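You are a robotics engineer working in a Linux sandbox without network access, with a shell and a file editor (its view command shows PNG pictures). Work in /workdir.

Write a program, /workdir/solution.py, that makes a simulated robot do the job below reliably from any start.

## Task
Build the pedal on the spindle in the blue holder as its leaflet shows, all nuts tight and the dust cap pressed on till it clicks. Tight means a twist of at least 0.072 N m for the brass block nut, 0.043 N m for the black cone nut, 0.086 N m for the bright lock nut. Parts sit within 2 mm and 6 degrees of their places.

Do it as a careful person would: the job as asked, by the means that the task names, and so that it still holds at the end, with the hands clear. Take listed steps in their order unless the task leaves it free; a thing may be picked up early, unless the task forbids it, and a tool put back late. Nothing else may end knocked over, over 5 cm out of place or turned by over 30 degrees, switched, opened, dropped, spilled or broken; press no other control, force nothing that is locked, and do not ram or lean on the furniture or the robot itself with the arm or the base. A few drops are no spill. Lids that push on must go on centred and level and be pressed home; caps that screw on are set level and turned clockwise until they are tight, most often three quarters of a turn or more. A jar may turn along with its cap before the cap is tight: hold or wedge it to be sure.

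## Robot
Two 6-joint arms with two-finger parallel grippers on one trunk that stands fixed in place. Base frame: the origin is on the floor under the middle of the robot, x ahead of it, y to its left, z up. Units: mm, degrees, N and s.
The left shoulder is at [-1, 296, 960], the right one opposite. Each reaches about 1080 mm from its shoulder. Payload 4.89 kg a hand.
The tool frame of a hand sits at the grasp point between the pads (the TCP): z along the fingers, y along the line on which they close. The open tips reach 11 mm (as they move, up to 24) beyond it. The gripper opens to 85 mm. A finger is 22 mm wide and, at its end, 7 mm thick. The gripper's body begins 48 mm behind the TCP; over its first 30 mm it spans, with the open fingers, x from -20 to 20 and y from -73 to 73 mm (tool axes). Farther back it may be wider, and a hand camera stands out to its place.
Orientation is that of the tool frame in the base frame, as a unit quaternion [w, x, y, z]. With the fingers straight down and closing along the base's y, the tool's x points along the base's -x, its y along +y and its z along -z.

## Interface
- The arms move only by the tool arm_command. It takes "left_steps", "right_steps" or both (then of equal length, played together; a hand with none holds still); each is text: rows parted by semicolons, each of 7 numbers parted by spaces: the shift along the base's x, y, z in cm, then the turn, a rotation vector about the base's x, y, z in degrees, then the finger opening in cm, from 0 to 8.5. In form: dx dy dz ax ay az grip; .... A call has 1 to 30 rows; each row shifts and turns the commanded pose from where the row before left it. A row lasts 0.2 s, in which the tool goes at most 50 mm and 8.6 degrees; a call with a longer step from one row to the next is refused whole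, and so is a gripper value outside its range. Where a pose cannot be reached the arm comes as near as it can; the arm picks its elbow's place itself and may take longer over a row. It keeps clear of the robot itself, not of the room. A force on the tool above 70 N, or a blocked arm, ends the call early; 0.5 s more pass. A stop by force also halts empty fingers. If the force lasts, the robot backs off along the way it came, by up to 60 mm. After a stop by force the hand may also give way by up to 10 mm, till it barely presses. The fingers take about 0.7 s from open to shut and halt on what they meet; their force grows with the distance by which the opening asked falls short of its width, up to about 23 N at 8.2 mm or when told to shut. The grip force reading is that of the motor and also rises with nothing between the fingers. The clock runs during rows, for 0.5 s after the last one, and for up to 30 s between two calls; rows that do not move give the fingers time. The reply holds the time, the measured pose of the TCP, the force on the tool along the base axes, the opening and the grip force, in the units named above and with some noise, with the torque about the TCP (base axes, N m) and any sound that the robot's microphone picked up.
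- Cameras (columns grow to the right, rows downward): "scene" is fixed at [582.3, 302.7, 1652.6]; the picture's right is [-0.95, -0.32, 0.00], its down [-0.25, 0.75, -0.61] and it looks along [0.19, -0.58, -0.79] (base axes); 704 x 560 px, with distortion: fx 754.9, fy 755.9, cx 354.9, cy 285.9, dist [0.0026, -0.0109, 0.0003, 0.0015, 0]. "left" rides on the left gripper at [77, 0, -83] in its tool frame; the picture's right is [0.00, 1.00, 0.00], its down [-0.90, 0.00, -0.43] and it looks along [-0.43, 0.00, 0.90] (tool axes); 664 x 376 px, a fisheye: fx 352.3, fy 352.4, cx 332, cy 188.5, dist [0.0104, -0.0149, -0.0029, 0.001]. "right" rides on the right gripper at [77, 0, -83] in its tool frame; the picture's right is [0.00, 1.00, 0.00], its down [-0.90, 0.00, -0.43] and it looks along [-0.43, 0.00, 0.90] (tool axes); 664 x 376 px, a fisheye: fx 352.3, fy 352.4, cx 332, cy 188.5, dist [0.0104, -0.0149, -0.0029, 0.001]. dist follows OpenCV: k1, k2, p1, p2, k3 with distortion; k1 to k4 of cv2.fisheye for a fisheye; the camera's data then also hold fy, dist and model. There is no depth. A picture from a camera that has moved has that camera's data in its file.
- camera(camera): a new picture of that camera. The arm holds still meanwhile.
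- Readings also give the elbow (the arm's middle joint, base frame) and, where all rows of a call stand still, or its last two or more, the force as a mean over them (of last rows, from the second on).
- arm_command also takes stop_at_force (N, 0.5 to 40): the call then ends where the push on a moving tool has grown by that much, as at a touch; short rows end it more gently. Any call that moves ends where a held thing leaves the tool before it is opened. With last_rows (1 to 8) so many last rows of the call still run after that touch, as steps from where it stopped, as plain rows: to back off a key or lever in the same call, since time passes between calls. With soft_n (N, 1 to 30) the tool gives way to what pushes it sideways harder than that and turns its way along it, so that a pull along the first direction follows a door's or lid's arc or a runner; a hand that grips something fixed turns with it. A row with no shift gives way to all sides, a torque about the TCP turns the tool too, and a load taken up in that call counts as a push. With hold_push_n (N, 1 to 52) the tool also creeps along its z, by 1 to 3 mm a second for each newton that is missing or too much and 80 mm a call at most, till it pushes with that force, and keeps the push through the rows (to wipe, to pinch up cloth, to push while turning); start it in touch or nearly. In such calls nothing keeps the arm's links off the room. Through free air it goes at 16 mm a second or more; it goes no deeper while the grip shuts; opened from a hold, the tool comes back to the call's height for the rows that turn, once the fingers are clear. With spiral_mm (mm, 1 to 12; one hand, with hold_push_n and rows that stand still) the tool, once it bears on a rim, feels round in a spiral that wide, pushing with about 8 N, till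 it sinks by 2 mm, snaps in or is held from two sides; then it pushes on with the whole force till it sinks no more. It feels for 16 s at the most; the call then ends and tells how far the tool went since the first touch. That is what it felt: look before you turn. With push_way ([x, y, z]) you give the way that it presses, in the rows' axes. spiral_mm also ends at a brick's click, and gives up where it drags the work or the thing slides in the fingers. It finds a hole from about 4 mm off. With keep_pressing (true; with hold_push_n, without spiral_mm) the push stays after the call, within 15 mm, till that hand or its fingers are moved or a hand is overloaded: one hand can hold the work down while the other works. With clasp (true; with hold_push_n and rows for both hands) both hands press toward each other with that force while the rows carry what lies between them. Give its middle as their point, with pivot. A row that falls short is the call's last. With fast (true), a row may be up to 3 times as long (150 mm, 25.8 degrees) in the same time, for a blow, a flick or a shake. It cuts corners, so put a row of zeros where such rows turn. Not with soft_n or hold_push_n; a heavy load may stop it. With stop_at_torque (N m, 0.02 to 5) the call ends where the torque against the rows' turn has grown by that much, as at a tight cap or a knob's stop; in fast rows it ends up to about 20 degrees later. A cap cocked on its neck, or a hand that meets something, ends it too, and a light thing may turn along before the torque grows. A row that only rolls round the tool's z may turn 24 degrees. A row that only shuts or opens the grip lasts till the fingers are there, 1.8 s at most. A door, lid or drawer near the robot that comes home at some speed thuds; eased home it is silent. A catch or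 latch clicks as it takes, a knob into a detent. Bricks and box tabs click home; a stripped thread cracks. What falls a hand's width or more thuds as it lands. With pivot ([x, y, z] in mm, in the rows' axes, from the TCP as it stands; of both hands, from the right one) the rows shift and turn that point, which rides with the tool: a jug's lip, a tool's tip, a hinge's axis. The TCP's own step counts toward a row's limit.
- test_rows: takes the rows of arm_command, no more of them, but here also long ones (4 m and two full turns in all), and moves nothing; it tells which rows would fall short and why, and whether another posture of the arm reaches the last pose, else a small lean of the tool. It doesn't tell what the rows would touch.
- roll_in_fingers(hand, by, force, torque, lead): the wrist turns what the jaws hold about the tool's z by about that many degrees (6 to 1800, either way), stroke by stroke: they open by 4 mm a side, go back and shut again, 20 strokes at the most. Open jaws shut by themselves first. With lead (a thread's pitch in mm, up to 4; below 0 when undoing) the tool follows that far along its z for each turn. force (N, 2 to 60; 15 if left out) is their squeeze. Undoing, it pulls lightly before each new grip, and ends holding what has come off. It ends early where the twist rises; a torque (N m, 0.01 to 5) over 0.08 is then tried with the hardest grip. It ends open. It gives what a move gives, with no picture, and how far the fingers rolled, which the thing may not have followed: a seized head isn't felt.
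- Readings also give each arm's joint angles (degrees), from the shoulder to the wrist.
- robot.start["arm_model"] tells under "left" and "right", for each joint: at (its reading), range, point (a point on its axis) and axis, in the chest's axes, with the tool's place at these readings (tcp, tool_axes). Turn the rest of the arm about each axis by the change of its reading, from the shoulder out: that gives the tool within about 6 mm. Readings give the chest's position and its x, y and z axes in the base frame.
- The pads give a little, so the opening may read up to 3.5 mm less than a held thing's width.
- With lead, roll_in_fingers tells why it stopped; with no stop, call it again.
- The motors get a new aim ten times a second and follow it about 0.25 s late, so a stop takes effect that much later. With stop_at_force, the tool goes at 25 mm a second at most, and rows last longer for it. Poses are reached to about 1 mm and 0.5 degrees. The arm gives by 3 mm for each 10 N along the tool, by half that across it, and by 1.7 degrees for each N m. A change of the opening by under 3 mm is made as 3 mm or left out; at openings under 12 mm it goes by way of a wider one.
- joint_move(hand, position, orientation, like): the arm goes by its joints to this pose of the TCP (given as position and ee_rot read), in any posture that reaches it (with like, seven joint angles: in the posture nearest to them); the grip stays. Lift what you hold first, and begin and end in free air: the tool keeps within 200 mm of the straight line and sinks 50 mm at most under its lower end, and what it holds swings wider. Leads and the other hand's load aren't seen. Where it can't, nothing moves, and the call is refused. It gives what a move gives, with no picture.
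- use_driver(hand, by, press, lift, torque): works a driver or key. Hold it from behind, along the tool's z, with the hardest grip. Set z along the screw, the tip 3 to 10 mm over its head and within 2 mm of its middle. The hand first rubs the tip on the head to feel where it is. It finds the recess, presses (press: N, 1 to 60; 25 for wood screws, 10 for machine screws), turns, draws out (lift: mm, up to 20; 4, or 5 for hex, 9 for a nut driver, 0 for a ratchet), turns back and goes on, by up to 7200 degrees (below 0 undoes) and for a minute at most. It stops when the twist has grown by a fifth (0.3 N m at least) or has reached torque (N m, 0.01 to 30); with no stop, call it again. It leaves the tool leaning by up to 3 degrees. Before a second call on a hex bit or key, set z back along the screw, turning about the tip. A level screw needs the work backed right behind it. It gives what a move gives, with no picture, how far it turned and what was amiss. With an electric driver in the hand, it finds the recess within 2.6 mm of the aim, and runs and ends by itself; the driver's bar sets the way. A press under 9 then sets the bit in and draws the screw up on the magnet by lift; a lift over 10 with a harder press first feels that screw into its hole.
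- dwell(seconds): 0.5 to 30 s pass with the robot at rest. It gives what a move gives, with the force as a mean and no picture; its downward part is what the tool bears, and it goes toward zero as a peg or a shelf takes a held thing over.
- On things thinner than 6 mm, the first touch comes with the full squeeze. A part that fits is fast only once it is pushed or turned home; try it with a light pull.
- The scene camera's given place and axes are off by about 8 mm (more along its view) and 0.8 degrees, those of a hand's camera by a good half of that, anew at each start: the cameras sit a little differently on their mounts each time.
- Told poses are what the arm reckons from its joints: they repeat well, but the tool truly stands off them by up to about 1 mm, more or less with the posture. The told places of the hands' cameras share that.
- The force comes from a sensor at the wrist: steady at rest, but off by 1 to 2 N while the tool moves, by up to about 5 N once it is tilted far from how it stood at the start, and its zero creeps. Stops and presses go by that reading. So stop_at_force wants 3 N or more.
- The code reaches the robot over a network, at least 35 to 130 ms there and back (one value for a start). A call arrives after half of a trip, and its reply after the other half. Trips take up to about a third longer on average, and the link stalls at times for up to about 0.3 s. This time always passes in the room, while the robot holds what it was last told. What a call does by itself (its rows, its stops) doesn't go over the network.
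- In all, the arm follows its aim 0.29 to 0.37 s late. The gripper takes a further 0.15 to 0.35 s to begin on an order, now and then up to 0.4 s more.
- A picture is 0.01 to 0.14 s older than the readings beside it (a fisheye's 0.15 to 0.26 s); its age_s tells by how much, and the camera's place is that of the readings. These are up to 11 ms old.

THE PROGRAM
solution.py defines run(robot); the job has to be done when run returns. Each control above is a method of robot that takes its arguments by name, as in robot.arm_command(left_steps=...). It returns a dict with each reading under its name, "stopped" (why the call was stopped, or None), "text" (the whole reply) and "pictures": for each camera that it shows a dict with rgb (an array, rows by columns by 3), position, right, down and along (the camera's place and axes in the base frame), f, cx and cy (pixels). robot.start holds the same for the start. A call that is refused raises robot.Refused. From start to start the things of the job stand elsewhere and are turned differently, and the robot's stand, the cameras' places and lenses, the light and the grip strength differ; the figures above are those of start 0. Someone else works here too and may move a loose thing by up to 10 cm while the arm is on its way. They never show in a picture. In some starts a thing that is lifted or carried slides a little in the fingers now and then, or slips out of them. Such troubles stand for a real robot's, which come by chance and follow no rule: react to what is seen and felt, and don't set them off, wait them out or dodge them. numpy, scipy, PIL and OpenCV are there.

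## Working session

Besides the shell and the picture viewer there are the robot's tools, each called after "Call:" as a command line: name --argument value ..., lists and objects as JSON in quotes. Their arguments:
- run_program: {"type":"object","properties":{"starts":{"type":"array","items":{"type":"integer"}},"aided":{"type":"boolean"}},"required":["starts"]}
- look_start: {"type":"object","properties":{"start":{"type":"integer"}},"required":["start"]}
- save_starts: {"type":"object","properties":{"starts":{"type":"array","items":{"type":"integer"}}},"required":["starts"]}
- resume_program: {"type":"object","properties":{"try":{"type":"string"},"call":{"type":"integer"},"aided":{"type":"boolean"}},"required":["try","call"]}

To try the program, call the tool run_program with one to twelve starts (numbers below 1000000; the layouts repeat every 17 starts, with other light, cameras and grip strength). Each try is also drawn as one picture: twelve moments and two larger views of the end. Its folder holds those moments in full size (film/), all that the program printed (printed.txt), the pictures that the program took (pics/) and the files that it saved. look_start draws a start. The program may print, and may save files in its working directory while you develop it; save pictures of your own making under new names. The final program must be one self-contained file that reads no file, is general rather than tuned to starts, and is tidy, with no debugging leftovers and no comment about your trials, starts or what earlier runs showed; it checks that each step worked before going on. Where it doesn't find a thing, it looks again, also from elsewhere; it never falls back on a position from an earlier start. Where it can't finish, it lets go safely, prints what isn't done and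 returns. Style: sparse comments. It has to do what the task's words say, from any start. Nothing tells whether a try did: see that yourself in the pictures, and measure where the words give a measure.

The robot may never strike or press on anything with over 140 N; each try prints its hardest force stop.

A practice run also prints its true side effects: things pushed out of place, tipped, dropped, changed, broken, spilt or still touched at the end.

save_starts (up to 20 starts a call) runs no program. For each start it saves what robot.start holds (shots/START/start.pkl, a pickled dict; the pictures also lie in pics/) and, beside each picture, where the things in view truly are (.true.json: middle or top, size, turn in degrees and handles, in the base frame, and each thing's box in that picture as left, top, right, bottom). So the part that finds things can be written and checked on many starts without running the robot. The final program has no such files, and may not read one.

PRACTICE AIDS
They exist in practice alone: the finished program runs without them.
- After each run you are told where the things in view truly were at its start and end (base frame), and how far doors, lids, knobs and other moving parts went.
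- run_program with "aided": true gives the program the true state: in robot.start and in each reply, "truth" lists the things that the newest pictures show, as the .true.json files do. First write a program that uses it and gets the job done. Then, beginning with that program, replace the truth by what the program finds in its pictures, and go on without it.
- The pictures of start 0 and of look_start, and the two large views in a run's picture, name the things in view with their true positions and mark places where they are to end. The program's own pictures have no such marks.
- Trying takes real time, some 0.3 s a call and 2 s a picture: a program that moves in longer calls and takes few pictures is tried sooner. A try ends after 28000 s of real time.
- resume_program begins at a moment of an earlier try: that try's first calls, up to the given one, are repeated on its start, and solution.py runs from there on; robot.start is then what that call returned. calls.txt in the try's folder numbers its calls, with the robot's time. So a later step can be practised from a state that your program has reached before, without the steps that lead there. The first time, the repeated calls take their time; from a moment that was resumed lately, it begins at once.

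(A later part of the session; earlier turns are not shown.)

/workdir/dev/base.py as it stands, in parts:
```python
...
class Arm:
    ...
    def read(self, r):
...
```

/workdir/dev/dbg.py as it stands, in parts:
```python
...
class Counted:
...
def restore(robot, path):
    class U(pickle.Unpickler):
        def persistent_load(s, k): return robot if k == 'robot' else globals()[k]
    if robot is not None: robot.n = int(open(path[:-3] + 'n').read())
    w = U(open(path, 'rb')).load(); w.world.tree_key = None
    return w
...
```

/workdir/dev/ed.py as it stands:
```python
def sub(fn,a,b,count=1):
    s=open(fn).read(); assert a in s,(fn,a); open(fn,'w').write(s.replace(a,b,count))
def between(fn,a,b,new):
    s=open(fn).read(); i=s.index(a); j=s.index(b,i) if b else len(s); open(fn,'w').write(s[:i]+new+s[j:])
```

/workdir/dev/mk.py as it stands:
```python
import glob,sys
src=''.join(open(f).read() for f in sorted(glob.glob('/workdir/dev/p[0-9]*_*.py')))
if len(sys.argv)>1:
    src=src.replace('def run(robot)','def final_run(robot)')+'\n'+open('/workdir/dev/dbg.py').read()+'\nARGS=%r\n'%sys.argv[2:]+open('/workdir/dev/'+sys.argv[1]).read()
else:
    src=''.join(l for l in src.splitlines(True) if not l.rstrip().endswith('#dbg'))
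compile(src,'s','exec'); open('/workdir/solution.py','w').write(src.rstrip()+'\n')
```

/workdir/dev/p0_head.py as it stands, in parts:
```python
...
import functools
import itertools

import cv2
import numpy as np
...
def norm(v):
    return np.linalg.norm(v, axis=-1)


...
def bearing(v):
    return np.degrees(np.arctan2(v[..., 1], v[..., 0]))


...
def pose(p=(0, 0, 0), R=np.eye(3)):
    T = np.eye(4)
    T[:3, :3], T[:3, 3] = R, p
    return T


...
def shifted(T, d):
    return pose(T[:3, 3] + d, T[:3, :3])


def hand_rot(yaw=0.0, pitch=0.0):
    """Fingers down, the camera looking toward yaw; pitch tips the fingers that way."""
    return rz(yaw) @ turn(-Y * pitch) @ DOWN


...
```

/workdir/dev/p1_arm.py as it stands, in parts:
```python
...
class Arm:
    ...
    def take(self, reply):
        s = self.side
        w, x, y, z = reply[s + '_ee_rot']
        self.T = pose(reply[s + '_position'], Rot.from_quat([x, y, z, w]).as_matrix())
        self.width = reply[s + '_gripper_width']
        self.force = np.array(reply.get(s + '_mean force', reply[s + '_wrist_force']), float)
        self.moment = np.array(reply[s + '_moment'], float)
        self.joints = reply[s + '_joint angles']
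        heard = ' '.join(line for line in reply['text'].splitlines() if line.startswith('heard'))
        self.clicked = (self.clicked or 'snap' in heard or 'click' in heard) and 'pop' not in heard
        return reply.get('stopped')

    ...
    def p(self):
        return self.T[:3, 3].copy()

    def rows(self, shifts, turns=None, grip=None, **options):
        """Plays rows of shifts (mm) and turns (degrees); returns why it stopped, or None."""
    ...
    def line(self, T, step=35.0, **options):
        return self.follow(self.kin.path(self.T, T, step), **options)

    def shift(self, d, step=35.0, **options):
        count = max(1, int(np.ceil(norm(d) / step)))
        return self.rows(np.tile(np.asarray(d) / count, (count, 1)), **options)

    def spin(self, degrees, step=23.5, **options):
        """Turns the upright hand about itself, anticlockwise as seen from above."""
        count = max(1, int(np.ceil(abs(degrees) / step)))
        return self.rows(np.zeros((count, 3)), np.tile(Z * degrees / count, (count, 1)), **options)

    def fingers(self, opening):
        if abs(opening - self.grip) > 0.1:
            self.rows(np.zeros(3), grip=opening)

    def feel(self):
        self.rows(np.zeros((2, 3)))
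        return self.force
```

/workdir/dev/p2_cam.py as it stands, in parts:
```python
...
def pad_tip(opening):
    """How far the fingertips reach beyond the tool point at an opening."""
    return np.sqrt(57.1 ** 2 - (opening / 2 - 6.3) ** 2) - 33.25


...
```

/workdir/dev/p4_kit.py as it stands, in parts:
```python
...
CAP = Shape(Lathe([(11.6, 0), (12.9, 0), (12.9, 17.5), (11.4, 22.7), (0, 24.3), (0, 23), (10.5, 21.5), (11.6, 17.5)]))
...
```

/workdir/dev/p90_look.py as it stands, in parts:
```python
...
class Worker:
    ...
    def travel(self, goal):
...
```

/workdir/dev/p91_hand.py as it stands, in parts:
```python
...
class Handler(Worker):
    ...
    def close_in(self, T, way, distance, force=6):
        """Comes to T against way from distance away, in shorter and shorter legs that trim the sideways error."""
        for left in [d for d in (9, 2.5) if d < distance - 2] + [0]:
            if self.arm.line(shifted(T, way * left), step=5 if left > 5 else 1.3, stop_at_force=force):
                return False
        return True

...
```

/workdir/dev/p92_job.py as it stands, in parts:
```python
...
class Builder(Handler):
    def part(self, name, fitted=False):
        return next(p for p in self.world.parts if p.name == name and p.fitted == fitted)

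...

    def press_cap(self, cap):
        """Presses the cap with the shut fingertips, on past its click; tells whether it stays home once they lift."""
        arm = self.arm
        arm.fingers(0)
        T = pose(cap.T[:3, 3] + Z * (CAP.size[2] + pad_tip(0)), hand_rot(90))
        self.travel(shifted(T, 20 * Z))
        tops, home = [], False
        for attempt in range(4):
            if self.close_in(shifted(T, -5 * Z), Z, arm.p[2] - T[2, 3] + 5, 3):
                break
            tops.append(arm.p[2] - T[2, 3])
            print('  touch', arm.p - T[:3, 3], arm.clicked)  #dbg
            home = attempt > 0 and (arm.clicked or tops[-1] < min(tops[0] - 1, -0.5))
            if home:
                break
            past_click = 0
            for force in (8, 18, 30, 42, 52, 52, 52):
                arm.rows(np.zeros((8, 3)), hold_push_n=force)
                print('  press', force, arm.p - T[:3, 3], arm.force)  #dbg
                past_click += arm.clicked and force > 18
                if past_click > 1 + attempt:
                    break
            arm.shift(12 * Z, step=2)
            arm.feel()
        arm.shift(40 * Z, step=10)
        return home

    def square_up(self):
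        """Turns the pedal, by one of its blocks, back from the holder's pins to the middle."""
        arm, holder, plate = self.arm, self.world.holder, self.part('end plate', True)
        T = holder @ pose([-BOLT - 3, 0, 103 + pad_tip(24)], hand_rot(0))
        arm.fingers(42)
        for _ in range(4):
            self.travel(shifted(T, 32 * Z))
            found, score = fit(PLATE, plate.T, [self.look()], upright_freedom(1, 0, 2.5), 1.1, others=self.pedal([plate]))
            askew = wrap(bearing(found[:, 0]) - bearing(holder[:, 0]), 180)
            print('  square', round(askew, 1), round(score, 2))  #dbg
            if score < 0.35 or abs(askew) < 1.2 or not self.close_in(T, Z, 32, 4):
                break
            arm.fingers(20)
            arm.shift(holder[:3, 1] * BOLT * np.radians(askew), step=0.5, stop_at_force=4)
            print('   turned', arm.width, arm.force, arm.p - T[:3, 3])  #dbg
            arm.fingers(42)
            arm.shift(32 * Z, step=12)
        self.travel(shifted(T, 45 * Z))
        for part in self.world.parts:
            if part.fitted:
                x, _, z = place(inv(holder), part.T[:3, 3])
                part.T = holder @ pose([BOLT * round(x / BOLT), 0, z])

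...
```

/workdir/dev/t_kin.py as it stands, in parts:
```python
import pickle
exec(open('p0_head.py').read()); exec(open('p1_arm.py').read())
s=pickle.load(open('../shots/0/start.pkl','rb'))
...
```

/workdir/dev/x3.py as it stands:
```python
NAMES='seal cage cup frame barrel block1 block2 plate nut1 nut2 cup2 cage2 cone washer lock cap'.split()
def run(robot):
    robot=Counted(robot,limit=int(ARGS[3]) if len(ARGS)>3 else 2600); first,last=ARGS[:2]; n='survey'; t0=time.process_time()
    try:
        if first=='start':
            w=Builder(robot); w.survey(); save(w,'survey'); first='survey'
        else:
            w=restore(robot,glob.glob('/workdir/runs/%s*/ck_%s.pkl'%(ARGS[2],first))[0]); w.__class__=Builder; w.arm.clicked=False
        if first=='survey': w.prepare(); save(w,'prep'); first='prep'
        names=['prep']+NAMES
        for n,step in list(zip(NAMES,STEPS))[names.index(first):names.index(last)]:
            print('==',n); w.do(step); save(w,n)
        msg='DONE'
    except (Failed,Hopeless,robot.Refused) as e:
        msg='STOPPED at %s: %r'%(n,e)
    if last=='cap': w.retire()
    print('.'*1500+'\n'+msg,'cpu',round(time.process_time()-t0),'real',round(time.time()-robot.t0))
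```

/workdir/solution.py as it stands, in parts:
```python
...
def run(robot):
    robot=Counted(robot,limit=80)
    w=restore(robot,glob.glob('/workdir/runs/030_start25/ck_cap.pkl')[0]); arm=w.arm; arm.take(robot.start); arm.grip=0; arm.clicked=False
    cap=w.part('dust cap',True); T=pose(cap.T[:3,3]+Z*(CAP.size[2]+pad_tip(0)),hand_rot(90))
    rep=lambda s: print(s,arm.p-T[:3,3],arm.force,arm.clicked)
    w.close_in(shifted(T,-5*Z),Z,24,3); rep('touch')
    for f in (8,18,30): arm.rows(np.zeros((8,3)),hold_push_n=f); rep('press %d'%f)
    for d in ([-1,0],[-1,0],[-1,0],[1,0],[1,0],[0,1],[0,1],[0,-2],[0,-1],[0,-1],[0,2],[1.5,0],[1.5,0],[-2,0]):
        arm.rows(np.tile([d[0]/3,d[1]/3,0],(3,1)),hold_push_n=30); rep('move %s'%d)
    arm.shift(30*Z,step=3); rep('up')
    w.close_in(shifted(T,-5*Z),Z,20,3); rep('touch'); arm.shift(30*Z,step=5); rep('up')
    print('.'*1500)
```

```bash
cd /workdir; ls shots | head -30; ls shots/0/* | head; python -c "
import json,glob
f=sorted(glob.glob('shots/0/pics/*.true.json'))[0]
print(open(f).read()[:1200])"; tail -5 runs/029_start25/calls.txt | cut -c1-200; for s in 17 30; do grep -v '!! [0-9]* \[\]' runs/029_start$s/printed.txt | grep "press \|  touch\|heard" | grep -v "hardest press of base.*\]$" | tail -5 | cut -c1-100; done
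```

```text
0
1
10
11
12
13
14
15
16
17
18
2
21
3
34
4
5
6
7
8
9
shots/0/start.pkl

shots/0/pics:
000_left.json
000_left.png
000_left.true.json
000_right.json
000_right.png
000_right.true.json
000_scene.json
{"time_s": 0.0, "things": [{"name": "dust seal", "centre": [774.0, -515.0, 759.0], "size": [22.0, 21.0, 4.0], "yaw": -77.0, "tilt": 0, "foot_top_z": [757.0, 761.0], "box": [63, 243, 72, 254]}, {"name": "ball cage", "centre": [760.0, -451.0, 759.0], "size": [17.0, 17.0, 4.0], "yaw": -77.0, "tilt": 0, "foot_top_z": [757.0, 761.0]}, {"name": "ball cage", "centre": [867.0, -360.0, 759.0], "size": [17.0, 17.0, 4.0], "yaw": -77.0, "tilt": 0, "foot_top_z": [757.0, 761.0]}, {"name": "pedal cup", "centre": [836.0, -500.0, 762.0], "size": [22.0, 21.0, 11.0], "yaw": -77.0, "tilt": 0, "foot_top_z": [757.0, 768.0], "box": [76, 267, 86, 277]}, {"name": "pedal cup", "centre": [821.0, -437.0, 758.0], "size": [22.0, 21.0, 11.0], "yaw": -77.0, "tilt": 180, "foot_top_z": [753.0, 764.0], "box": [94, 264, 103, 274]}, {"name": "pedal cage frame", "centre": [932.0, -219.0, 790.0], "size": [72.0, 28.0, 100.0], "yaw": -145.0, "tilt": 0, "foot_top_z": [740.0, 840.0]}, {"name": "chrome barrel", "centre": [769.0, -149.0, 792.0], "size": [16.0, 16.0, 80.0], "yaw": -94.0, "tilt": 0, "foot_top_z": [752.0, 832.0], "box": [211, 251, 220, 266]}, {"name": "tread block", "centre": [992.0, -8.0, 781.0], "size": [22.0,
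948 1651.3 s arm_command
949 1652.3 s arm_command
950 1652.4 s camera
951 1653.6 s arm_command
952 1656.2 s arm_command
  touch True 739.5 0.8 [-0.2  0.2  0.7]
  touch True [-0.01 -0.03  0.5 ]
  press 8 [ 0.19 -0.13  0.3 ] [-0.38  0.26  6.96]
  press 18 [ 0.39 -0.13 -0.3 ] [-2.87 -0.08 16.63]
  press 30 [-0.01 -0.13 -1.3 ] [-6.38 -0.94 28.11]
  touch True 740.3 -0.1 [ 0.8 -0.4  0.6]
  touch True [-0.35 -0.09  0.3 ]
  press 8 [-0.25 -0.09 -0.  ] [-0.8  -0.58  7.25]
  press 18 [-0.15 -0.19 -0.3 ] [-2.67 -0.82 16.29]
  press 30 [-0.65 -0.19 -1.5 ] [-5.58 -1.48 27.9 ]
```

```bash
cd /workdir/runs; for d in 027_start19 028_start21 028_start32 029_start17 029_start18 029_start22 029_start30 029_start20 029_start25; do echo "## $d: $(grep 'probe' $d/printed.txt | awk '{printf "%s ", $0}' | sed -E 's/\[[^]]*\]//g; s/probe//g; s/ +/ /g' | cut -c1-260)"; awk '/== cap/{f=1} f' $d/printed.txt | grep "rod\|lower\|found\|seat\|inhand" | cut -c1-150; done
```

```text
## 027_start19:  dust seal 0.4 ball cage 0.9 lower cup 0.2 upper cup -0.2 ball cage -0.5 washer -0.1 
  inhand [ 0.56 -0.    0.  ] [-0.4  0. ] 0.63 [ 0.86 -0.02 -0.41] [-0.3  0. ] 0.64
  rod [0.15 0.81] 0.67
  lower 125.7 end 126.0 [ 0.29 -0.14] [-0.2 -0.5  3.4]
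  seat dust cap [ 0.29 -0.42 -0.31] 0.0 0.6
## 028_start21:  dust seal 0.8 ball cage 0.9 lower cup 0.4 upper cup -0.1 ball cage 0.2 washer 0.1 
  inhand [-0.41  0.22 -0.  ] [-0.2  0. ] 0.61 [ 0.13  0.19 -0.73] [ 0.3 -0. ] 0.58
  rod 28 [0.38 1.08] 0.7
  lower 126.3 end 126.0 [ 0.56 -0.79] [ 0.3 -1.3  0.4]
  seat dust cap [ 0.16 -0.73 -1.59] 0.0 0.63
## 028_start32:  dust seal 0.5 ball cage 1.3 lower cup -0.0 upper cup -0.3 ball cage -0.2 washer -0.9 
  inhand [ 1.26 -0.15  0.  ] [ 0.2 -0. ] 0.61 [ 1.01 -0.14  0.32] [ 0.1 -0. ] 0.61
  rod 28 [-0.47  1.1 ] 0.71
  lower 125.8 end 126.0 [0.81 0.01] [-0.7  0.2  1. ]
  seat dust cap [ 0.37 -0.72 -1.02] 0.0 0.62
## 029_start17:  dust seal 0.2 18.0 ball cage -0.4 15.2 lower cup 0.2 15.2 upper cup -0.3 15.2 ball cage -0.1 12.4 washer -0.1 12.0 
  inhand [ 0.29  0.25 -0.  ] [ 0.2 -0. ] 0.57 [0.28 0.25 0.03] [ 0.1 -0. ] 0.57
  rod 28 [-0.22  0.84] 0.77
  lower 125.7 end 126.0 [ 0.14 -0.33] [ 0.  -0.1  0.9]
  seat dust cap [-0.02 -0.8  -1.15] 0.0 0.59
## 029_start18:  dust seal 0.6 18.1 ball cage 1.5 12.6 lower cup 0.3 15.2 upper cup -0.1 15.2 ball cage -0.4 12.6 washer -0.2 12.6 
  inhand [-0.59  0.09  0.  ] [0.1 0. ] 0.63 [-0.61  0.1   0.03] [0.1 0. ] 0.63
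  rod 28 [0.68 0.41] 0.72
  lower 125.9 end 126.0 [-0.01 -0.09] [-0.1 -2.6  0.3]
  seat dust cap [-0.33 -0.44 -1.86] 0.0 0.59
## 029_start22:  dust seal 0.4 17.9 ball cage 1.3 12.9 lower cup -0.1 16.1 upper cup -0.5 16.1 ball cage -0.2 12.4 washer -1.3 15.2 
  inhand [ 0.19 -0.01  0.  ] [ 0.5 -0. ] 0.59 [ 0.24 -0.01 -0.07] [ 0.5 -0. ] 0.59
  rod 28 [0.2  0.91] 0.74
  lower 125.6 end 126.0 [ 0.12 -0.09] [-0.3 -1.8  1.4]
  seat dust cap [ 0.15 -0.9  -1.32] 0.0 0.64
## 029_start30:  dust seal 0.3 17.9 ball cage 1.2 12.5 lower cup 0.2 15.4 upper cup -0.3 15.4 ball cage -0.2 12.5 washer -1.5 15.4 
  inhand [0.12 0.19 0.  ] [0. 0.] 0.61 [ 0.15  0.2  -0.04] [0. 0.] 0.61
  rod 28 [0.34 0.78] 0.74
  lower 126.8 end 126.0 [-0.05 -0.35] [ 0.5 -0.9 -0.4]
  seat dust cap [-0.21 -0.75 -1.63] 0.0 0.6
## 029_start20:  dust seal 0.3 17.2 ball cage 1.1 12.4 lower cup -0.0 15.6 upper cup -0.1 15.1 ball cage -0.0 12.4 washer -1.6 15.1 
  inhand [ 0.25 -0.09  0.  ] [-0.8  0. ] 0.58 [ 1.08 -0.02 -1.12] [-0.3  0. ] 0.58
  rod 28 [0.43 0.79] 0.62
  lower 125.7 end 126.0 [-0.02  0.04] [ 0.9 -0.6  3.8]
  seat dust cap [ 0.28 -0.48 -0.92] 0.0 0.58
## 029_start25:  dust seal 0.6 18.0 ball cage -0.3 15.2 lower cup 0.6 15.2 upper cup -0.2 15.2 ball cage -0.0 12.4 washer -0.1 12.0 
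  inhand [0.69 0.03 0.  ] [0.4 0. ] 0.65 [0.56 0.03 0.18] [0.3 0. ] 0.64
  rod 28 [-0.54  0.59] 0.66
  lower 125.9 end 126.0 [0.4  0.03] [0.4 0.2 0.7]
  seat dust cap [ 0.57 -0.25  0.17] 0.0 0.57
```

```bash
cd /workdir/dev; cat > x5.py <<'E'
def run(robot):
    robot=Counted(robot,limit=150)
    w=restore(robot,glob.glob('/workdir/runs/030_start25/ck_cap.pkl')[0]); arm=w.arm; arm.take(robot.start); arm.grip=0; arm.clicked=False
    cap=w.part('dust cap',True); H=w.world.holder
    print('holder',H[:3,3],bearing(H[:,0]),'cap',cap.T[:3,3])
    T=pose([*H[:2,3],cap.T[2,3]+12+pad_tip(25.8)],hand_rot(90))
    rep=lambda s: print(s,arm.p-T[:3,3],arm.force,arm.moment,arm.width,arm.clicked)
    print(arm.T[:3,1], H[:3,0])
    T=pose(T[:3,3],hand_rot(bearing(H[:,0])))
    arm.fingers(36); arm.line(shifted(T,35*Z),step=8)
    pic=robot.camera(camera='right')
    for t in pic.get('truth',{}).get('things',[]) if isinstance(pic.get('truth'),dict) else pic.get('truth',[]):
        if norm(np.array(t['centre'][:2])-H[:2,3])<45: print('  ',t['name'],t['centre'],t['yaw'],t['tilt'],t.get('foot_top_z'))
    w.close_in(T,Z,35,3); rep('at')
    arm.fingers(17); arm.feel(); rep('grip')
    z0=arm.p[2]
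    for d in [(0,0),(1,0),(1,1),(0,1),(-1,1),(-1,0),(-1,-1),(0,-1),(1,-1),(2,0),(0,2),(-2,0),(0,-2)]:
        arm.shift(Z*(z0+2.5-arm.p[2]),step=3)
        arm.line(pose([*(T[:2,3]+.8*np.array(d)),z0+2.5],T[:3,:3]))
        arm.line(pose([*(T[:2,3]+.8*np.array(d)),z0-4],T[:3,:3]),step=1,stop_at_force=3)
        arm.feel(); rep('low %s'%(d,))
    arm.shift(Z*(z0+2.5-arm.p[2]),step=3); arm.line(pose([*T[:2,3],z0+2.5],T[:3,:3])); arm.line(pose([*T[:2,3],z0-4],T[:3,:3]),step=1,stop_at_force=3)
    for f in (5,10,16,22,28,34): arm.rows(np.zeros((6,3)),hold_push_n=f); rep('press %d'%f)
    for f in (20,10,4): arm.rows(np.zeros((6,3)),hold_push_n=f); rep('press %d'%f)
    for d in ([-1.5,0],[3,0],[-1.5,0],[0,1.5],[0,-3],[0,1.5]):
        arm.rows(np.tile([d[0]/3,d[1]/3,0],(3,1)),hold_push_n=4); rep('move %s'%d)
    arm.fingers(36); rep('open'); arm.shift(40*Z,step=5); rep('up')
    print('.'*1500)
E
python mk.py x5.py
```

```text
(no output)
```

Call:
resume_program --try "030_start25" --call 937 --aided true

```text
start 25: the program ran to its end; ended at 1734 s after 80 calls; force stops 0; side effects: none; picture: runs/032_start25/film.png
truly, at the start (base frame, mm): dust seal middle [634.0, -627.0, 759.0], turned -77.0 degrees; ball cage middle [619.0, -563.0, 759.0], turned -77.0 degrees; ball cage middle [726.0, -472.0, 759.0], turned -77.0 degrees; pedal cup middle [695.0, -613.0, 762.0], turned -77.0 degrees; pedal cup middle [680.0, -549.0, 758.0], turned -77.0 degrees; pedal cage frame middle [679.0, -301.0, 764.0], turned -128.0 degrees; chrome barrel middle [701.0, -246.0, 792.0], turned -90.0 degrees; tread block middle [837.0, -318.0, 781.0], turned -170.0 degrees; tread block middle [936.0, -104.0, 752.0], turned -81.0 degrees; outer end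 plate middle [772.0, -150.0, 759.0], turned -90.0 degrees; spindle washer middle [755.0, -599.0, 758.0], turned -77.0 degrees; brass block nut middle [647.0, -119.0, 761.0], turned -90.0 degrees; brass block nut middle [646.0, -179.0, 761.0], turned -90.0 degrees; black cone nut middle [741.0, -535.0, 761.0], turned -77.0 degrees; bright lock nut middle [816.0, -575.0, 760.0], turned -77.0 degrees; black dust cap middle [770.0, -274.0, 761.0], turned -164.0 degrees
truly, at the end (base frame, mm): pedal cage frame middle [725.0, -365.0, 824.0], turned 88.0 degrees; chrome barrel middle [725.0, -365.0, 820.0], turned -93.0 degrees; tread block middle [727.0, -339.0, 820.0], turned -92.0 degrees; tread block middle [724.0, -391.0, 820.0], turned 87.0 degrees; outer end plate middle [725.0, -365.0, 862.0], turned -93.0 degrees; brass block nut middle [726.0, -339.0, 868.0], turned 62.0 degrees; brass block nut middle [724.0, -391.0, 868.0], turned -107.0 degrees; black dust cap middle [725.0, -364.0, 878.0], turned -165.0 degrees; bearing board middle [711.0, -542.0, 750.0], turned -77.0 degrees; block board middle [746.0, -185.0, 754.0], turned -90.0 degrees; pedal leaflet middle [1001.0, -400.0, 873.0], turned -93.0 degrees; scrap tray middle [775.0, -8.0, 761.0], turned -90.0 degrees; pulley middle [655.0, 30.0, 761.0], turned -90.0 degrees
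  0.18  -0.4  -15.37] [-6.13  0.23 25.01] [-0.11  0.08 -0.02] 25.6 True
press 20 [  0.08  -0.4  -15.47] [-5.63  0.35 21.26] [-0.1   0.05  0.01] 25.6 True
press 10 [  0.18  -0.4  -15.47] [-3.22  0.39 11.94] [-0.13  0.01  0.  ] 25.6 True
  !! 1026 ['heard: pop']
press 4 [ -0.02  -0.1  -15.07] [-0.94  0.29  5.4 ] [-0.06 -0.06 -0.03] 25.6 False
move [-1.5, 0] [ -0.12  -0.2  -14.37] [ 1.5 -0.4  4.4] [-0.13 -0.05 -0.04] 25.6 False
move [3, 0] [  0.78   0.2  -14.07] [-2.6 -0.8  4.3] [-0.12 -0.07 -0.03] 25.6 False
move [-1.5, 0] [ -0.02   0.1  -14.37] [ 0.3 -0.1  3.9] [-0.13 -0.01 -0.04] 25.6 False
move [0, 1.5] [  0.08   0.3  -14.37] [ 1.1 -2.5  2.2] [-0.12 -0.04 -0.03] 25.6 False
move [0, -3] [ -0.02  -0.4  -14.37] [0.  1.7 3.9] [-0.13 -0.03 -0.03] 25.6 False
move [0, 1.5] [  0.38   0.1  -14.37] [-1.8 -0.8  6.4] [-0.17  0.04 -0.02] 25.6 False
open [  0.38   0.2  -14.37] [-0.24  0.66 -0.03] [-0.12 -0.07 -0.04] 35.6 False
up [ 0.08  0.3  24.43] [-0.3  0.5 -1. ] [-0.09 -0.06 -0.03] 35.6 False
.........................................................................................................................................................................................................................................................................................................................................................................................................................................................................................................................................................................................................................................................................................................................................................................................................................................................................................................................................................................................................................................................................................................................................................................................................................................................................................................................................................................................................................................................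...................................................................................................
```

```bash
cd /workdir/runs/032_start25; head -45 printed.txt | cut -c1-150
```

```text
holder [ 725.02 -364.9   740.2 ] 90.01070228314997 cap [ 724.69 -364.15  866.2 ]
[-1. -0.  0.] [-0.  1.  0.]
   pedal cage frame [725.0, -365.0, 824.0] 87.0 0 [774.0, 874.0]
   chrome barrel [725.0, -365.0, 820.0] -93.0 0 [780.0, 860.0]
   tread block [726.0, -339.0, 820.0] -91.0 0 [779.0, 861.0]
   tread block [724.0, -391.0, 820.0] 88.0 180 [779.0, 861.0]
   outer end plate [725.0, -365.0, 862.0] -93.0 0 [861.0, 864.0]
   brass block nut [727.0, -339.0, 868.0] 60.0 0 [864.0, 872.0]
   brass block nut [724.0, -391.0, 868.0] -109.0 0 [864.0, 872.0]
   black dust cap [725.0, -365.0, 878.0] -165.0 0 [866.0, 891.0]
at [-0.22 -0.5   0.13] [-0.2  0.3 -0.3] [-0.08 -0.06 -0.02] 36.0 False
grip [-0.12 -0.5   0.13] [-0.41  0.49 -0.22] [-0.1  -0.07 -0.03] 25.6 False
low (0, 0) [-0.02 -0.1  -0.07] [0.04 0.3  0.17] [-0.11 -0.04 -0.02] 25.6 False
low (1, 0) [ 0.58 -0.3   0.23] [-0.49  0.45  0.38] [-0.09 -0.05 -0.01] 25.6 False
low (1, 1) [0.38 0.1  1.53] [-1.75 -1.99 -0.16] [-0.16 -0.06 -0.04] 25.6 False
low (0, 1) [0.48 0.3  1.23] [-1.48 -2.04 -0.43] [-0.18 -0.01 -0.01] 25.6 False
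low (-1, 1) [-0.52 -0.    0.63] [ 2.34 -0.36 -0.32] [-0.1  -0.09 -0.03] 25.6 False
low (-1, 0) [-0.22 -0.2   0.63] [-0.16  1.03 -0.31] [-0.16 -0.08 -0.02] 25.6 False
low (-1, -1) [-0.92 -0.3   1.93] [ 2.76  1.77 -0.5 ] [-0.12  0.08 -0.02] 25.6 False
low (0, -1) [ 0.18 -0.1   0.63] [-0.33  0.66 -0.51] [-0.07 -0.06 -0.01] 25.6 False
low (1, -1) [ 0.48 -0.4   1.63] [-0.9   1.12 -0.52] [-0.03 -0.07 -0.03] 25.6 False
low (2, 0) [ 0.78 -0.4   1.33] [-3.82  1.17 -0.63] [-0.1   0.01 -0.01] 25.6 False
low (0, 2) [-0.02  0.6   0.43] [ 0.85 -2.61 -0.19] [-0.14 -0.05 -0.03] 25.6 False
low (-2, 0) [-0.32 -0.1   1.83] [ 3.14  0.73 -0.55] [ 0.02 -0.14 -0.02] 25.6 False
low (0, -2) [-0.22 -1.    0.33] [ 0.56  2.41 -0.57] [-0.08 -0.04 -0.03] 25.6 False
press 5 [-0.02 -0.3  -0.37] [-0.2   0.32  4.88] [-0.11 -0.05 -0.03] 25.6 False
press 10 [ 0.28 -0.4  -0.47] [-1.21  0.3   9.44] [-0.07 -0.02 -0.03] 25.6 False
press 16 [ 0.18 -0.4  -0.47] [-0.62 -0.11 15.05] [-0.07  0.01 -0.03] 25.6 False
press 22 [ 0.38 -0.3  -0.47] [-1.61 -0.15 20.81] [-0.13  0.   -0.02] 25.6 False
  !! 1022 ['heard: snap']
press 28 [-0.02 -0.3  -3.87] [-4.66 -0.15 24.94] [-0.09  0.15 -0.02] 25.6 True
press 34 [  0.18  -0.4  -15.37] [-6.13  0.23 25.01] [-0.11  0.08 -0.02] 25.6 True
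press 20 [  0.08  -0.4  -15.47] [-5.63  0.35 21.26] [-0.1   0.05  0.01] 25.6 True
press 10 [  0.18  -0.4  -15.47] [-3.22  0.39 11.94] [-0.13  0.01  0.  ] 25.6 True
  !! 1026 ['heard: pop']
press 4 [ -0.02  -0.1  -15.07] [-0.94  0.29  5.4 ] [-0.06 -0.06 -0.03] 25.6 False
move [-1.5, 0] [ -0.12  -0.2  -14.37] [ 1.5 -0.4  4.4] [-0.13 -0.05 -0.04] 25.6 False
move [3, 0] [  0.78   0.2  -14.07] [-2.6 -0.8  4.3] [-0.12 -0.07 -0.03] 25.6 False
move [-1.5, 0] [ -0.02   0.1  -14.37] [ 0.3 -0.1  3.9] [-0.13 -0.01 -0.04] 25.6 False
move [0, 1.5] [  0.08   0.3  -14.37] [ 1.1 -2.5  2.2] [-0.12 -0.04 -0.03] 25.6 False
move [0, -3] [ -0.02  -0.4  -14.37] [0.  1.7 3.9] [-0.13 -0.03 -0.03] 25.6 False
move [0, 1.5] [  0.38   0.1  -14.37] [-1.8 -0.8  6.4] [-0.17  0.04 -0.02] 25.6 False
open [  0.38   0.2  -14.37] [-0.24  0.66 -0.03] [-0.12 -0.07 -0.04] 35.6 False
up [ 0.08  0.3  24.43] [-0.3  0.5 -1. ] [-0.09 -0.06 -0.03] 35.6 False
......................................................................................................................................................
```

```bash
cd /workdir/dev; cat > x5.py <<'E'
def run(robot):
    robot=Counted(robot,limit=330)
    w=restore(robot,glob.glob('/workdir/runs/030_start25/ck_cap.pkl')[0]); arm=w.arm; arm.take(robot.start); arm.grip=0; arm.clicked=False
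    cap=w.part('dust cap',True); H=w.world.holder
    yaw=bearing(H[:,0])
    P=pose([*H[:2,3],cap.T[2,3]+CAP.size[2]+pad_tip(0)],hand_rot(yaw))
    G=lambda a=0,z=0: pose([*H[:2,3],cap.T[2,3]+12+z+pad_tip(25.8)],hand_rot(yaw+a))
    def trial(label):
        arm.line(shifted(P,12*Z),step=8); arm.fingers(0); arm.line(shifted(P,-4*Z),step=1.5,stop_at_force=3)
        out=['%.1f'%(arm.p[2]-P[2,3])]
        for f in (18,32,18,12,8,5,2):
            arm.rows(np.zeros((8,3)),hold_push_n=f); out.append('%d:%.1f%s'%(arm.force[2],arm.p[2]-P[2,3],'*'*arm.clicked))
        arm.shift(25*Z,step=3); arm.feel()
        print(label,*out,arm.clicked)
        return arm.clicked
    def grip(a=0):
        arm.fingers(36); arm.line(G(a,30),step=8); w.close_in(G(a),Z,30,3); arm.fingers(17)
    def free():
        arm.fingers(36); arm.shift(30*Z,step=8)
    trial('plain')
    grip()
    for z in (3,5,7,10,14):
        out=[]
        for d in (X,-X):
            arm.line(G(0,z),step=2); arm.shift(5*d,step=.8,stop_at_force=3); arm.feel(); out+=[(arm.p-G()[:3,3]).round(1),arm.force.round(1)]
        print('play',z,*out)
    arm.line(G(0,14)); arm.line(G(0,-1),step=1.2,stop_at_force=3); free()
    for a in (10,10,15):
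        grip(); arm.spin(a,5); print('moment',arm.moment); free()
        if trial('rot %d'%a): break
    print('.'*1500)
E
python mk.py x5.py
```

```text
(no output)
```

Call:
resume_program --try "030_start25" --call 937

```text
start 25: the program ran to its end; ended at 1756 s after 71 calls; force stops 0; side effects: none; picture: runs/033_start25/film.png
truly, at the start (base frame, mm): dust seal middle [634.0, -627.0, 759.0], turned -77.0 degrees; ball cage middle [619.0, -563.0, 759.0], turned -77.0 degrees; ball cage middle [726.0, -472.0, 759.0], turned -77.0 degrees; pedal cup middle [695.0, -613.0, 762.0], turned -77.0 degrees; pedal cup middle [680.0, -549.0, 758.0], turned -77.0 degrees; pedal cage frame middle [679.0, -301.0, 764.0], turned -128.0 degrees; chrome barrel middle [701.0, -246.0, 792.0], turned -90.0 degrees; tread block middle [837.0, -318.0, 781.0], turned -170.0 degrees; tread block middle [936.0, -104.0, 752.0], turned -81.0 degrees; outer end plate middle [772.0, -150.0, 759.0], turned -90.0 degrees; spindle washer middle [755.0, -599.0, 758.0], turned -77.0 degrees; brass block nut middle [647.0, -119.0, 761.0], turned -90.0 degrees; brass block nut middle [646.0, -179.0, 761.0], turned -90.0 degrees; black cone nut middle [741.0, -535.0, 761.0], turned -77.0 degrees; bright lock nut middle [816.0, -575.0, 760.0], turned -77.0 degrees; black dust cap middle [770.0, -274.0, 761.0], turned -164.0 degrees
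truly, at the end (base frame, mm): pedal cage frame middle [725.0, -365.0, 824.0], turned 87.0 degrees; chrome barrel middle [725.0, -365.0, 820.0], turned -93.0 degrees; tread block middle [726.0, -339.0, 820.0], turned -92.0 degrees; tread block middle [724.0, -391.0, 820.0], turned 87.0 degrees; outer end plate middle [725.0, -365.0, 862.0], turned -93.0 degrees; brass block nut middle [726.0, -339.0, 868.0], turned 60.0 degrees; brass block nut middle [724.0, -391.0, 868.0], turned -109.0 degrees; black dust cap middle [725.0, -365.0, 877.0], turned -155.0 degrees; bearing board middle [711.0, -542.0, 750.0], turned -77.0 degrees; block board middle [746.0, -185.0, 754.0], turned -90.0 degrees; pedal leaflet middle [1001.0, -400.0, 873.0], turned -93.0 degrees; scrap tray middle [775.0, -8.0, 761.0], turned -90.0 degrees; pulley middle [655.0, 30.0, 761.0], turned -90.0 degrees
  !! 958 ['heard: snap']
  !! 963 ['heard: pop']
plain 0.6 15:0.0 29:-1.0* 19:-0.8* 12:-0.7* 8:-0.6* 5:-0.6* 2:-0.5 False
play 3 [4.1 0.2 3.1] [-3.   1.4 -0.1] [-3.7 -0.1  3.1] [ 0.6  0.9 -0.6]
play 5 [ 3.9 -0.6  4.8] [-0.5  0.7 -1. ] [-3.7  0.3  4.8] [ 1.4  1.  -0.4]
play 7 [ 3.8 -0.6  7.4] [-1.2  1.  -0.3] [-3.9  0.4  7.1] [0.  0.3 0.3]
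play 10 [ 4.4 -0.   9.9] [-1.1  0.1 -0.6] [-3.6  0.8 10. ] [ 0.5  0.7 -0.6]
play 14 [ 4.8 -0.4 13.6] [-0.2  0.3 -0.6] [-4.9 -0.2 14.5] [ 2.4  0.1 -0.9]
moment [-0.14 -0.04 -0.02]
  !! 1018 ['heard: snap']
rot 10 0.7 15:0.1 29:-1.1* 19:-0.9* 12:-0.8* 8:-0.8* 5:-0.7* 2:-0.6* True
............................................................................................................................................................................................................................................................................................................................................................................................................................................................................................................................................................................................................................................................................................................................................................................................................................................................................................................................................................................................................................................................................................................................................................................................................................................................................................................................................................................................................................................................................................................................................................
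```

```bash
cd /workdir/runs/033_start25; head -45 printed.txt | cut -c1-150
```

```text
  !! 958 ['heard: snap']
  !! 963 ['heard: pop']
plain 0.6 15:0.0 29:-1.0* 19:-0.8* 12:-0.7* 8:-0.6* 5:-0.6* 2:-0.5 False
play 3 [4.1 0.2 3.1] [-3.   1.4 -0.1] [-3.7 -0.1  3.1] [ 0.6  0.9 -0.6]
play 5 [ 3.9 -0.6  4.8] [-0.5  0.7 -1. ] [-3.7  0.3  4.8] [ 1.4  1.  -0.4]
play 7 [ 3.8 -0.6  7.4] [-1.2  1.  -0.3] [-3.9  0.4  7.1] [0.  0.3 0.3]
play 10 [ 4.4 -0.   9.9] [-1.1  0.1 -0.6] [-3.6  0.8 10. ] [ 0.5  0.7 -0.6]
play 14 [ 4.8 -0.4 13.6] [-0.2  0.3 -0.6] [-4.9 -0.2 14.5] [ 2.4  0.1 -0.9]
moment [-0.14 -0.04 -0.02]
  !! 1018 ['heard: snap']
rot 10 0.7 15:0.1 29:-1.1* 19:-0.9* 12:-0.8* 8:-0.8* 5:-0.7* 2:-0.6* True
......................................................................................................................................................
```

```bash
cd /workdir/dev; cat > x5.py <<'E'
def run(robot):
    robot=Counted(robot,limit=420)
    w=restore(robot,glob.glob('/workdir/runs/030_start25/ck_cap.pkl')[0]); arm=w.arm; arm.take(robot.start); arm.grip=0; arm.clicked=False
    cap=w.part('dust cap',True); H=w.world.holder
    yaw=bearing(H[:,0])
    P=pose([*H[:2,3],cap.T[2,3]+CAP.size[2]+pad_tip(0)],hand_rot(yaw))
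    G=lambda a=0,z=0: pose([*H[:2,3],cap.T[2,3]+12+z+pad_tip(25.8)],hand_rot(yaw+a))
    def trial(label):
        arm.line(shifted(P,12*Z),step=8); arm.fingers(0); arm.line(shifted(P,-4*Z),step=1.5,stop_at_force=3)
        out=['%.1f'%(arm.p[2]-P[2,3])]
        for f in (18,32,12,5,2):
            arm.rows(np.zeros((8,3)),hold_push_n=f); out.append('%d:%.1f%s'%(arm.force[2],arm.p[2]-P[2,3],'*'*arm.clicked))
        arm.shift(20*Z,step=3); arm.feel()
        print(label,*out,arm.clicked)
        return arm.clicked
    def grip(a=0):
        arm.fingers(36); arm.line(G(a,26),step=8); w.close_in(G(a),Z,26,3); arm.fingers(17)
    def free():
        arm.fingers(36); arm.shift(26*Z,step=8)
    total=0
    for a in (0,0,0,5,5,5,5,5,5,5,5):
        grip(); total+=a
        if arm.clicked:
            out=[]
            for k in range(12):
                arm.shift(1*Z); out.append(round(arm.force[2],1))
                if not arm.clicked: break
            print('   pull',out, arm.p[2]-G()[2,3])
            arm.line(G(0,-1),step=1.2,stop_at_force=3)
        if a: arm.spin(a,5)
        free()
        trial('rot %d'%total)
    print('.'*1500)
E
python mk.py x5.py
```

```text
(no output)
```

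Call:
resume_program --try "030_start25" --call 937

```text
start 25: the program ran to its end; ended at 2100 s after 290 calls; force stops 0; side effects: none; picture: runs/034_start25/film.png
truly, at the start (base frame, mm): dust seal middle [634.0, -627.0, 759.0], turned -77.0 degrees; ball cage middle [619.0, -563.0, 759.0], turned -77.0 degrees; ball cage middle [726.0, -472.0, 759.0], turned -77.0 degrees; pedal cup middle [695.0, -613.0, 762.0], turned -77.0 degrees; pedal cup middle [680.0, -549.0, 758.0], turned -77.0 degrees; pedal cage frame middle [679.0, -301.0, 764.0], turned -128.0 degrees; chrome barrel middle [701.0, -246.0, 792.0], turned -90.0 degrees; tread block middle [837.0, -318.0, 781.0], turned -170.0 degrees; tread block middle [936.0, -104.0, 752.0], turned -81.0 degrees; outer end plate middle [772.0, -150.0, 759.0], turned -90.0 degrees; spindle washer middle [755.0, -599.0, 758.0], turned -77.0 degrees; brass block nut middle [647.0, -119.0, 761.0], turned -90.0 degrees; brass block nut middle [646.0, -179.0, 761.0], turned -90.0 degrees; black cone nut middle [741.0, -535.0, 761.0], turned -77.0 degrees; bright lock nut middle [816.0, -575.0, 760.0], turned -77.0 degrees; black dust cap middle [770.0, -274.0, 761.0], turned -164.0 degrees
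truly, at the end (base frame, mm): pedal cage frame middle [725.0, -365.0, 824.0], turned 87.0 degrees; chrome barrel middle [725.0, -365.0, 820.0], turned -93.0 degrees; tread block middle [726.0, -339.0, 820.0], turned -91.0 degrees; tread block middle [724.0, -391.0, 820.0], turned 88.0 degrees; outer end plate middle [725.0, -365.0, 862.0], turned -93.0 degrees; brass block nut middle [727.0, -339.0, 868.0], turned 60.0 degrees; brass block nut middle [724.0, -391.0, 868.0], turned -109.0 degrees; black dust cap middle [725.0, -365.0, 877.0], turned -130.0 degrees; bearing board middle [711.0, -542.0, 750.0], turned -77.0 degrees; block board middle [746.0, -185.0, 754.0], turned -90.0 degrees; pedal leaflet middle [1001.0, -400.0, 873.0], turned -93.0 degrees; scrap tray middle [775.0, -8.0, 761.0], turned -90.0 degrees; pulley middle [655.0, 30.0, 761.0], turned -90.0 degrees
eard: snap']
rot 15 0.6 15:0.1 29:-1.2* 14:-0.9* 5:-0.7* 2:-0.7* True
  !! 1117 ['heard: pop']
   pull [-0.5, -2.9, -6.1, -8.5, -12.1, -14.6, -0.2] 6.93410633115991
  !! 1126 ['heard: snap']
rot 20 0.5 15:0.1 29:-1.3* 14:-1.0* 6:-0.9* 2:-0.8* True
  !! 1147 ['heard: pop']
   pull [-0.6, -2.7, -4.9, -7.0, -9.1, -11.0, -12.8, -14.9, -17.2, -0.9] 10.334106331159887
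  !! 1156 ['heard: snap']
rot 25 0.3 16:-0.2 29:-1.3* 14:-1.0* 5:-0.8* 2:-0.6* True
  !! 1173 ['heard: pop']
   pull [-3.7, -6.7, -9.6, -12.7, -15.9, -0.3] 6.334106331159887
  !! 1182 ['heard: snap']
rot 30 0.5 15:0.0 29:-1.0* 14:-0.8* 6:-0.6* 2:-0.5* True
  !! 1204 ['heard: pop']
   pull [0.2, -1.9, -4.0, -6.3, -8.3, -10.1, -12.2, -14.3, -16.1, -16.0, 0.6] 11.034106331159933
  !! 1213 ['heard: snap']
rot 35 0.5 15:0.0 29:-1.0* 14:-0.7* 5:-0.6* 2:-0.5* True
  !! 1230 ['heard: pop']
   pull [-2.7, -5.9, -9.1, -11.8, -15.0, 0.4] 5.234106331159865
  !! 1239 ['heard: snap']
rot 40 0.5 15:0.0 29:-1.1* 14:-0.9* 6:-0.7* 2:-0.6* True
............................................................................................................................................................................................................................................................................................................................................................................................................................................................................................................................................................................................................................................................................................................................................................................................................................................................................................................................................................................................................................................................................................................................................................................................................................................................................................................................................................................................................................................................................................................................................................
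```

```bash
cd /workdir/runs/034_start25; grep -v heard printed.txt | head -30 | cut -c1-150
```

```text
rot 0 0.5 15:0.0 29:-1.4* 15:-1.1* 5:-1.0* 2:-0.9* True
   pull [-3.0, -6.0, -8.9, -11.8, -15.1, -0.4] 7.834106331159887
rot 0 0.4 15:0.1 29:-1.2* 14:-1.0* 5:-0.8* 2:-0.7* True
   pull [-0.3, -2.2, -4.6, -6.3, -8.4, -10.3, -12.6, -14.7, -16.0, -0.4] 9.834106331159887
rot 0 0.5 15:-0.1 29:-0.9* 14:-0.6* 6:-0.5* 2:-0.4* True
   pull [-3.6, -6.4, -9.5, -12.8, -16.4, -0.2] 5.534106331159933
rot 5 0.4 15:-0.1 29:-1.4* 15:-1.1* 5:-0.9* 2:-0.8* True
   pull [-3.6, -6.5, -9.7, -13.0, -15.7, -0.8] 5.234106331159865
rot 10 0.3 15:0.0 29:-1.4* 14:-1.1* 6:-0.9* 2:-0.6* True
   pull [-3.0, -6.0, -9.2, -12.5, -15.2, -0.3] 4.734106331159865
rot 15 0.6 15:0.1 29:-1.2* 14:-0.9* 5:-0.7* 2:-0.7* True
   pull [-0.5, -2.9, -6.1, -8.5, -12.1, -14.6, -0.2] 6.93410633115991
rot 20 0.5 15:0.1 29:-1.3* 14:-1.0* 6:-0.9* 2:-0.8* True
   pull [-0.6, -2.7, -4.9, -7.0, -9.1, -11.0, -12.8, -14.9, -17.2, -0.9] 10.334106331159887
rot 25 0.3 16:-0.2 29:-1.3* 14:-1.0* 5:-0.8* 2:-0.6* True
   pull [-3.7, -6.7, -9.6, -12.7, -15.9, -0.3] 6.334106331159887
rot 30 0.5 15:0.0 29:-1.0* 14:-0.8* 6:-0.6* 2:-0.5* True
   pull [0.2, -1.9, -4.0, -6.3, -8.3, -10.1, -12.2, -14.3, -16.1, -16.0, 0.6] 11.034106331159933
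rot 35 0.5 15:0.0 29:-1.0* 14:-0.7* 5:-0.6* 2:-0.5* True
   pull [-2.7, -5.9, -9.1, -11.8, -15.0, 0.4] 5.234106331159865
rot 40 0.5 15:0.0 29:-1.1* 14:-0.9* 6:-0.7* 2:-0.6* True
......................................................................................................................................................
```

```bash
cd /workdir/dev; cat ed.py
python - <<'E'
from ed import *
between('p92_job.py','    def press_cap(self, cap):','    def square_up(self):','''    def press_cap(self, cap):
        """Centres the cap between the fingers and presses it with their shut tips; tells whether it clicks and stays home."""
        arm, holder, width = self.arm, self.world.holder, CAP.size[0]
        over = lambda height, opening, yaw: pose([*holder[:2, 3], cap.T[2, 3] + height + pad_tip(opening)], hand_rot(yaw))
        for attempt in range(8):
            yaw = bearing(holder[:, 0]) - 90 * (attempt % 2)
            arm.fingers(width + 10)
            self.travel(over(38, width, yaw))
            there = self.close_in(over(12, width, yaw), Z, 26, 4)
            if there:
                arm.fingers(width - 9)
                there = abs(arm.width - width) < 2
                if there and attempt:
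                    arm.shift(3 * Z, step=1.5)
                    arm.line(over(10, width, yaw + 10), step=1.2, stop_at_force=3)
                arm.fingers(width + 10)
            print('  cap', there, arm.p - over(12, width, yaw)[:3, 3])  #dbg
            arm.line(over(CAP.size[2] + 14, 0, yaw), step=8)
            if not there:
                return False
            arm.fingers(0)
            arm.line(over(CAP.size[2] - 4, 0, yaw), step=1.5, stop_at_force=3)
            for force in (18, 30, 42, 52, 52):
                arm.rows(np.zeros((8, 3)), hold_push_n=force)
                print('  press', force, arm.p - over(CAP.size[2], 0, yaw)[:3, 3], arm.force)  #dbg
                if arm.clicked and force > 18:
                    break
            arm.shift(45 * Z, step=3)
            arm.feel()
            if arm.clicked:
                return True
            print('The dust cap did not stay home')
        return False

''')
sub('p1_arm.py',"""        self.clicked = (self.clicked or 'snap' in heard or 'click' in heard) and 'pop' not in heard
""","""        for sound in re.findall('snap|click|pop', heard):
            self.clicked = sound != 'pop'
""")
sub('p0_head.py',"import itertools\n","import itertools\nimport re\n")
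E
grep -n "re\.\b" p*_*.py | head -3; cat t_plan.py
```

```text
def sub(fn,a,b,count=1):
    s=open(fn).read(); assert a in s,(fn,a); open(fn,'w').write(s.replace(a,b,count))
def between(fn,a,b,new):
    s=open(fn).read(); i=s.index(a); j=s.index(b,i) if b else len(s); open(fn,'w').write(s[:i]+new+s[j:])
p1_arm.py:82:        for sound in re.findall('snap|click|pop', heard):
p2_cam.py:16:        self.f = np.float32([picture['f'], picture.get('fy', picture['f'])])
from dv import *
import builtins
show=lambda *a,**k: None
def scene(s):
    fn=f'/workdir/dev/cache/scene{s}.pkl'
    class R: start=pickle.load(open(f'/workdir/shots/{s}/start.pkl','rb'))
    w=Builder(R()); world=w.world
    site,B=pickle.load(open(f'/workdir/dev/cache/site{s}.pkl','rb'))
    if not os.path.exists(fn):
        V,told,M=mv_mount(s)
        pickle.dump((M,[find_wall(V,site,side) for side in (-1,1)],find_leaflets(V,site)),open(fn,'wb'))
    w.mount,edges,world.leaflets=pickle.load(open(fn,'rb'))
    holder=site@pose(R=rz(90)); world.holder,world.site,world.table=holder,site,site[2,3]; world.fixed.append((HOLDER,holder))
    for side,edge in zip((-1,1),edges):
        if edge is not None:
            inward=-side*site[:3,1]; world.walls.append((inward,inward@site[:3,3]-edge))
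    world.leaflet_tree=cKDTree(world.leaflets)
    for (stands,parts),T in zip(BOARDS,B):
        world.boards.append(T); world.fixed+=[(BOARD,T),(stands,T)]; world.parts+=[Part(n,sh,T@at) for n,sh,at in parts]
    loose=[Part('frame',FRAME,None),Part('tread block',BLOCK,None),Part('tread block',BLOCK,None),Part('dust cap',CAP,None)]
    world.parts+=loose
    for p,T in zip(loose,pickle.load(open(f'/workdir/dev/cache/world{s}.pkl','rb'))): p.T=T
    for p in loose:
        tidy_pose(p)
        if p.T[2,2]>.99: p.T=pose([*p.middle[:2],world.support(p.T[:3,3])],swing(p.T[:3,2],Z)@p.T[:3,:3])
    w.arm.T=world.site@pose([0,0,185],hand_rot(0))
    return w
def tidy_pose(p):
    if p.shape in REVERSIBLE and p.T[2,2]<0: p.T=p.T@end_for_end(p.shape)
    if p.shape in ROUND and abs(p.T[2,2])<.97: p.T=p.T@pose(R=rz(bearing(p.T[2,:2])))
class Dry(Builder):
    txt=''
    def go(w,T,opening):
        w.arm.grip=w.arm.width=opening; ok=w.route(T) is not None; w.arm.T=T
        w.txt+='' if ok else '!ROUTE'
    def locate(w,part): tidy_pose(part); part.doubtful=False
    def pick(w,part,g,opening,way):
        q=place(inv(g.G),part.shape.middle)-Z*pad_tip(g.width)
        w.txt+=' [%d w%g x%.0f d%.0f l%.0f]'%(g.pitch,g.width,q[0],-q[2],angle_between((part.T@g.G)[:3,2],-Z)); w.go(shifted(part.T@g.G,45*way),opening)
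        w.arm.T=shifted(part.T@g.G,56*way+4*Z); w.held,w.hold,w.grasp=part,inv(g.G),g
    def drag(w,part,T,way,shift):
        w.txt+=' DRAG l%.0f'%angle_between(T[:3,2],-Z); w.go(shifted(T,40*way),0); part.T=shifted(part.T,shift); part.doubtful=True
        part.T=shifted(part.T,Z*(w.floor_under(part)-place(part.T,part.shape.rim)[:,2].min())); w.arm.T=shifted(T,shift+30*Z)
    def set_down(w):
        part,g=w.held,w.grasp
        _,there,rest=w.way_to_rest(part,w.hold,g.width)
        w.txt+=' put%d>%d^%.0f'%(angle_between(there[:3,2],Z),angle_between(rest[:3,2],Z),place(there,part.shape.rim)[:,2].min()-w.world.table); w.go(shifted(there,28*Z)@g.G,g.width); part.T=rest; w.held=None; part.doubtful=True
        w.arm.T=shifted(there@g.G,-40*(there@g.G)[:3,2])
    def dry(w,step,part=None):
        part=part or w.part(step.name); seat,tip,base,top=w.target(step); w.txt=step.name.split()[-1]+'@%d'%angle_between(part.T[:3,2],Z)
        onward=lambda hold,width: w.way_down(part,hold,width,seat,top)
        try:
            w.fetch(part,onward); g=w.grasp
            _,spin,drop=onward(w.hold,g.width); seat=seat@spin; w.txt+=(' d%d'%drop if drop else ''); w.go(w.sighting(seat@g.G,w.world.table+SPINDLE_TOP+10-seat[2,3]),g.width)
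            w.arm.T=shifted(seat@g.G,drop*Z-40*(seat@g.G)[:3,2])
        except Failed: w.txt+=' !NONE'
        w.held=None; part.T=shifted(seat,-THREAD*Z*bool(step.twist)); part.fitted=True
        return w.txt
P=builtins.print
if __name__=='__main__':
  for s in map(int,sys.argv[1:] or GOOD):
    builtins.print=lambda *a,**k: None
    w=scene(s); w.__class__=Dry; out=[]; t0=time.time()
    for part in w.world.parts:
        if part.shape in (BLOCK,CAP) and part.T[2,2]<.97:
            w.txt='pre '+part.name
            try: w.fetch(part)
            except Failed: w.txt+=' !NONE'
            out.append(w.txt)
    w.world.parts.sort(key=lambda p:p.T[2,2]>.97)
    for step in STEPS:
        txt=w.dry(step)
        if '!' in txt or '@0' not in txt or 'put' in txt: out.append(txt)
    P(s,'%.0fs'%(time.time()-t0),' | '.join(out),flush=True)
```

```bash
cd /workdir/dev; sed -i '/leaflet_tree/d' t_plan.py; nproc; grep -n "^GOOD" dv.py; ls cache | grep site; (for s in "0 1 2 4" "5 7 8" "9 10 11" "14 15 16"; do timeout 1500 python t_plan.py $s > /tmp/plan_${s// /_}.txt 2>&1 & done); cat ../runs/029_start20/ck_lock.n; python mk.py x3.py lock cap 029_start20
```

```text
2
63:GOOD=(0,1,2,4,5,7,8,9,10,11,14,15,16)
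site0.pkl
site1.pkl
site10.pkl
site11.pkl
site14.pkl
site15.pkl
site16.pkl
site2.pkl
site4.pkl
site5.pkl
site6.pkl
site7.pkl
site8.pkl
site9.pkl
867
```

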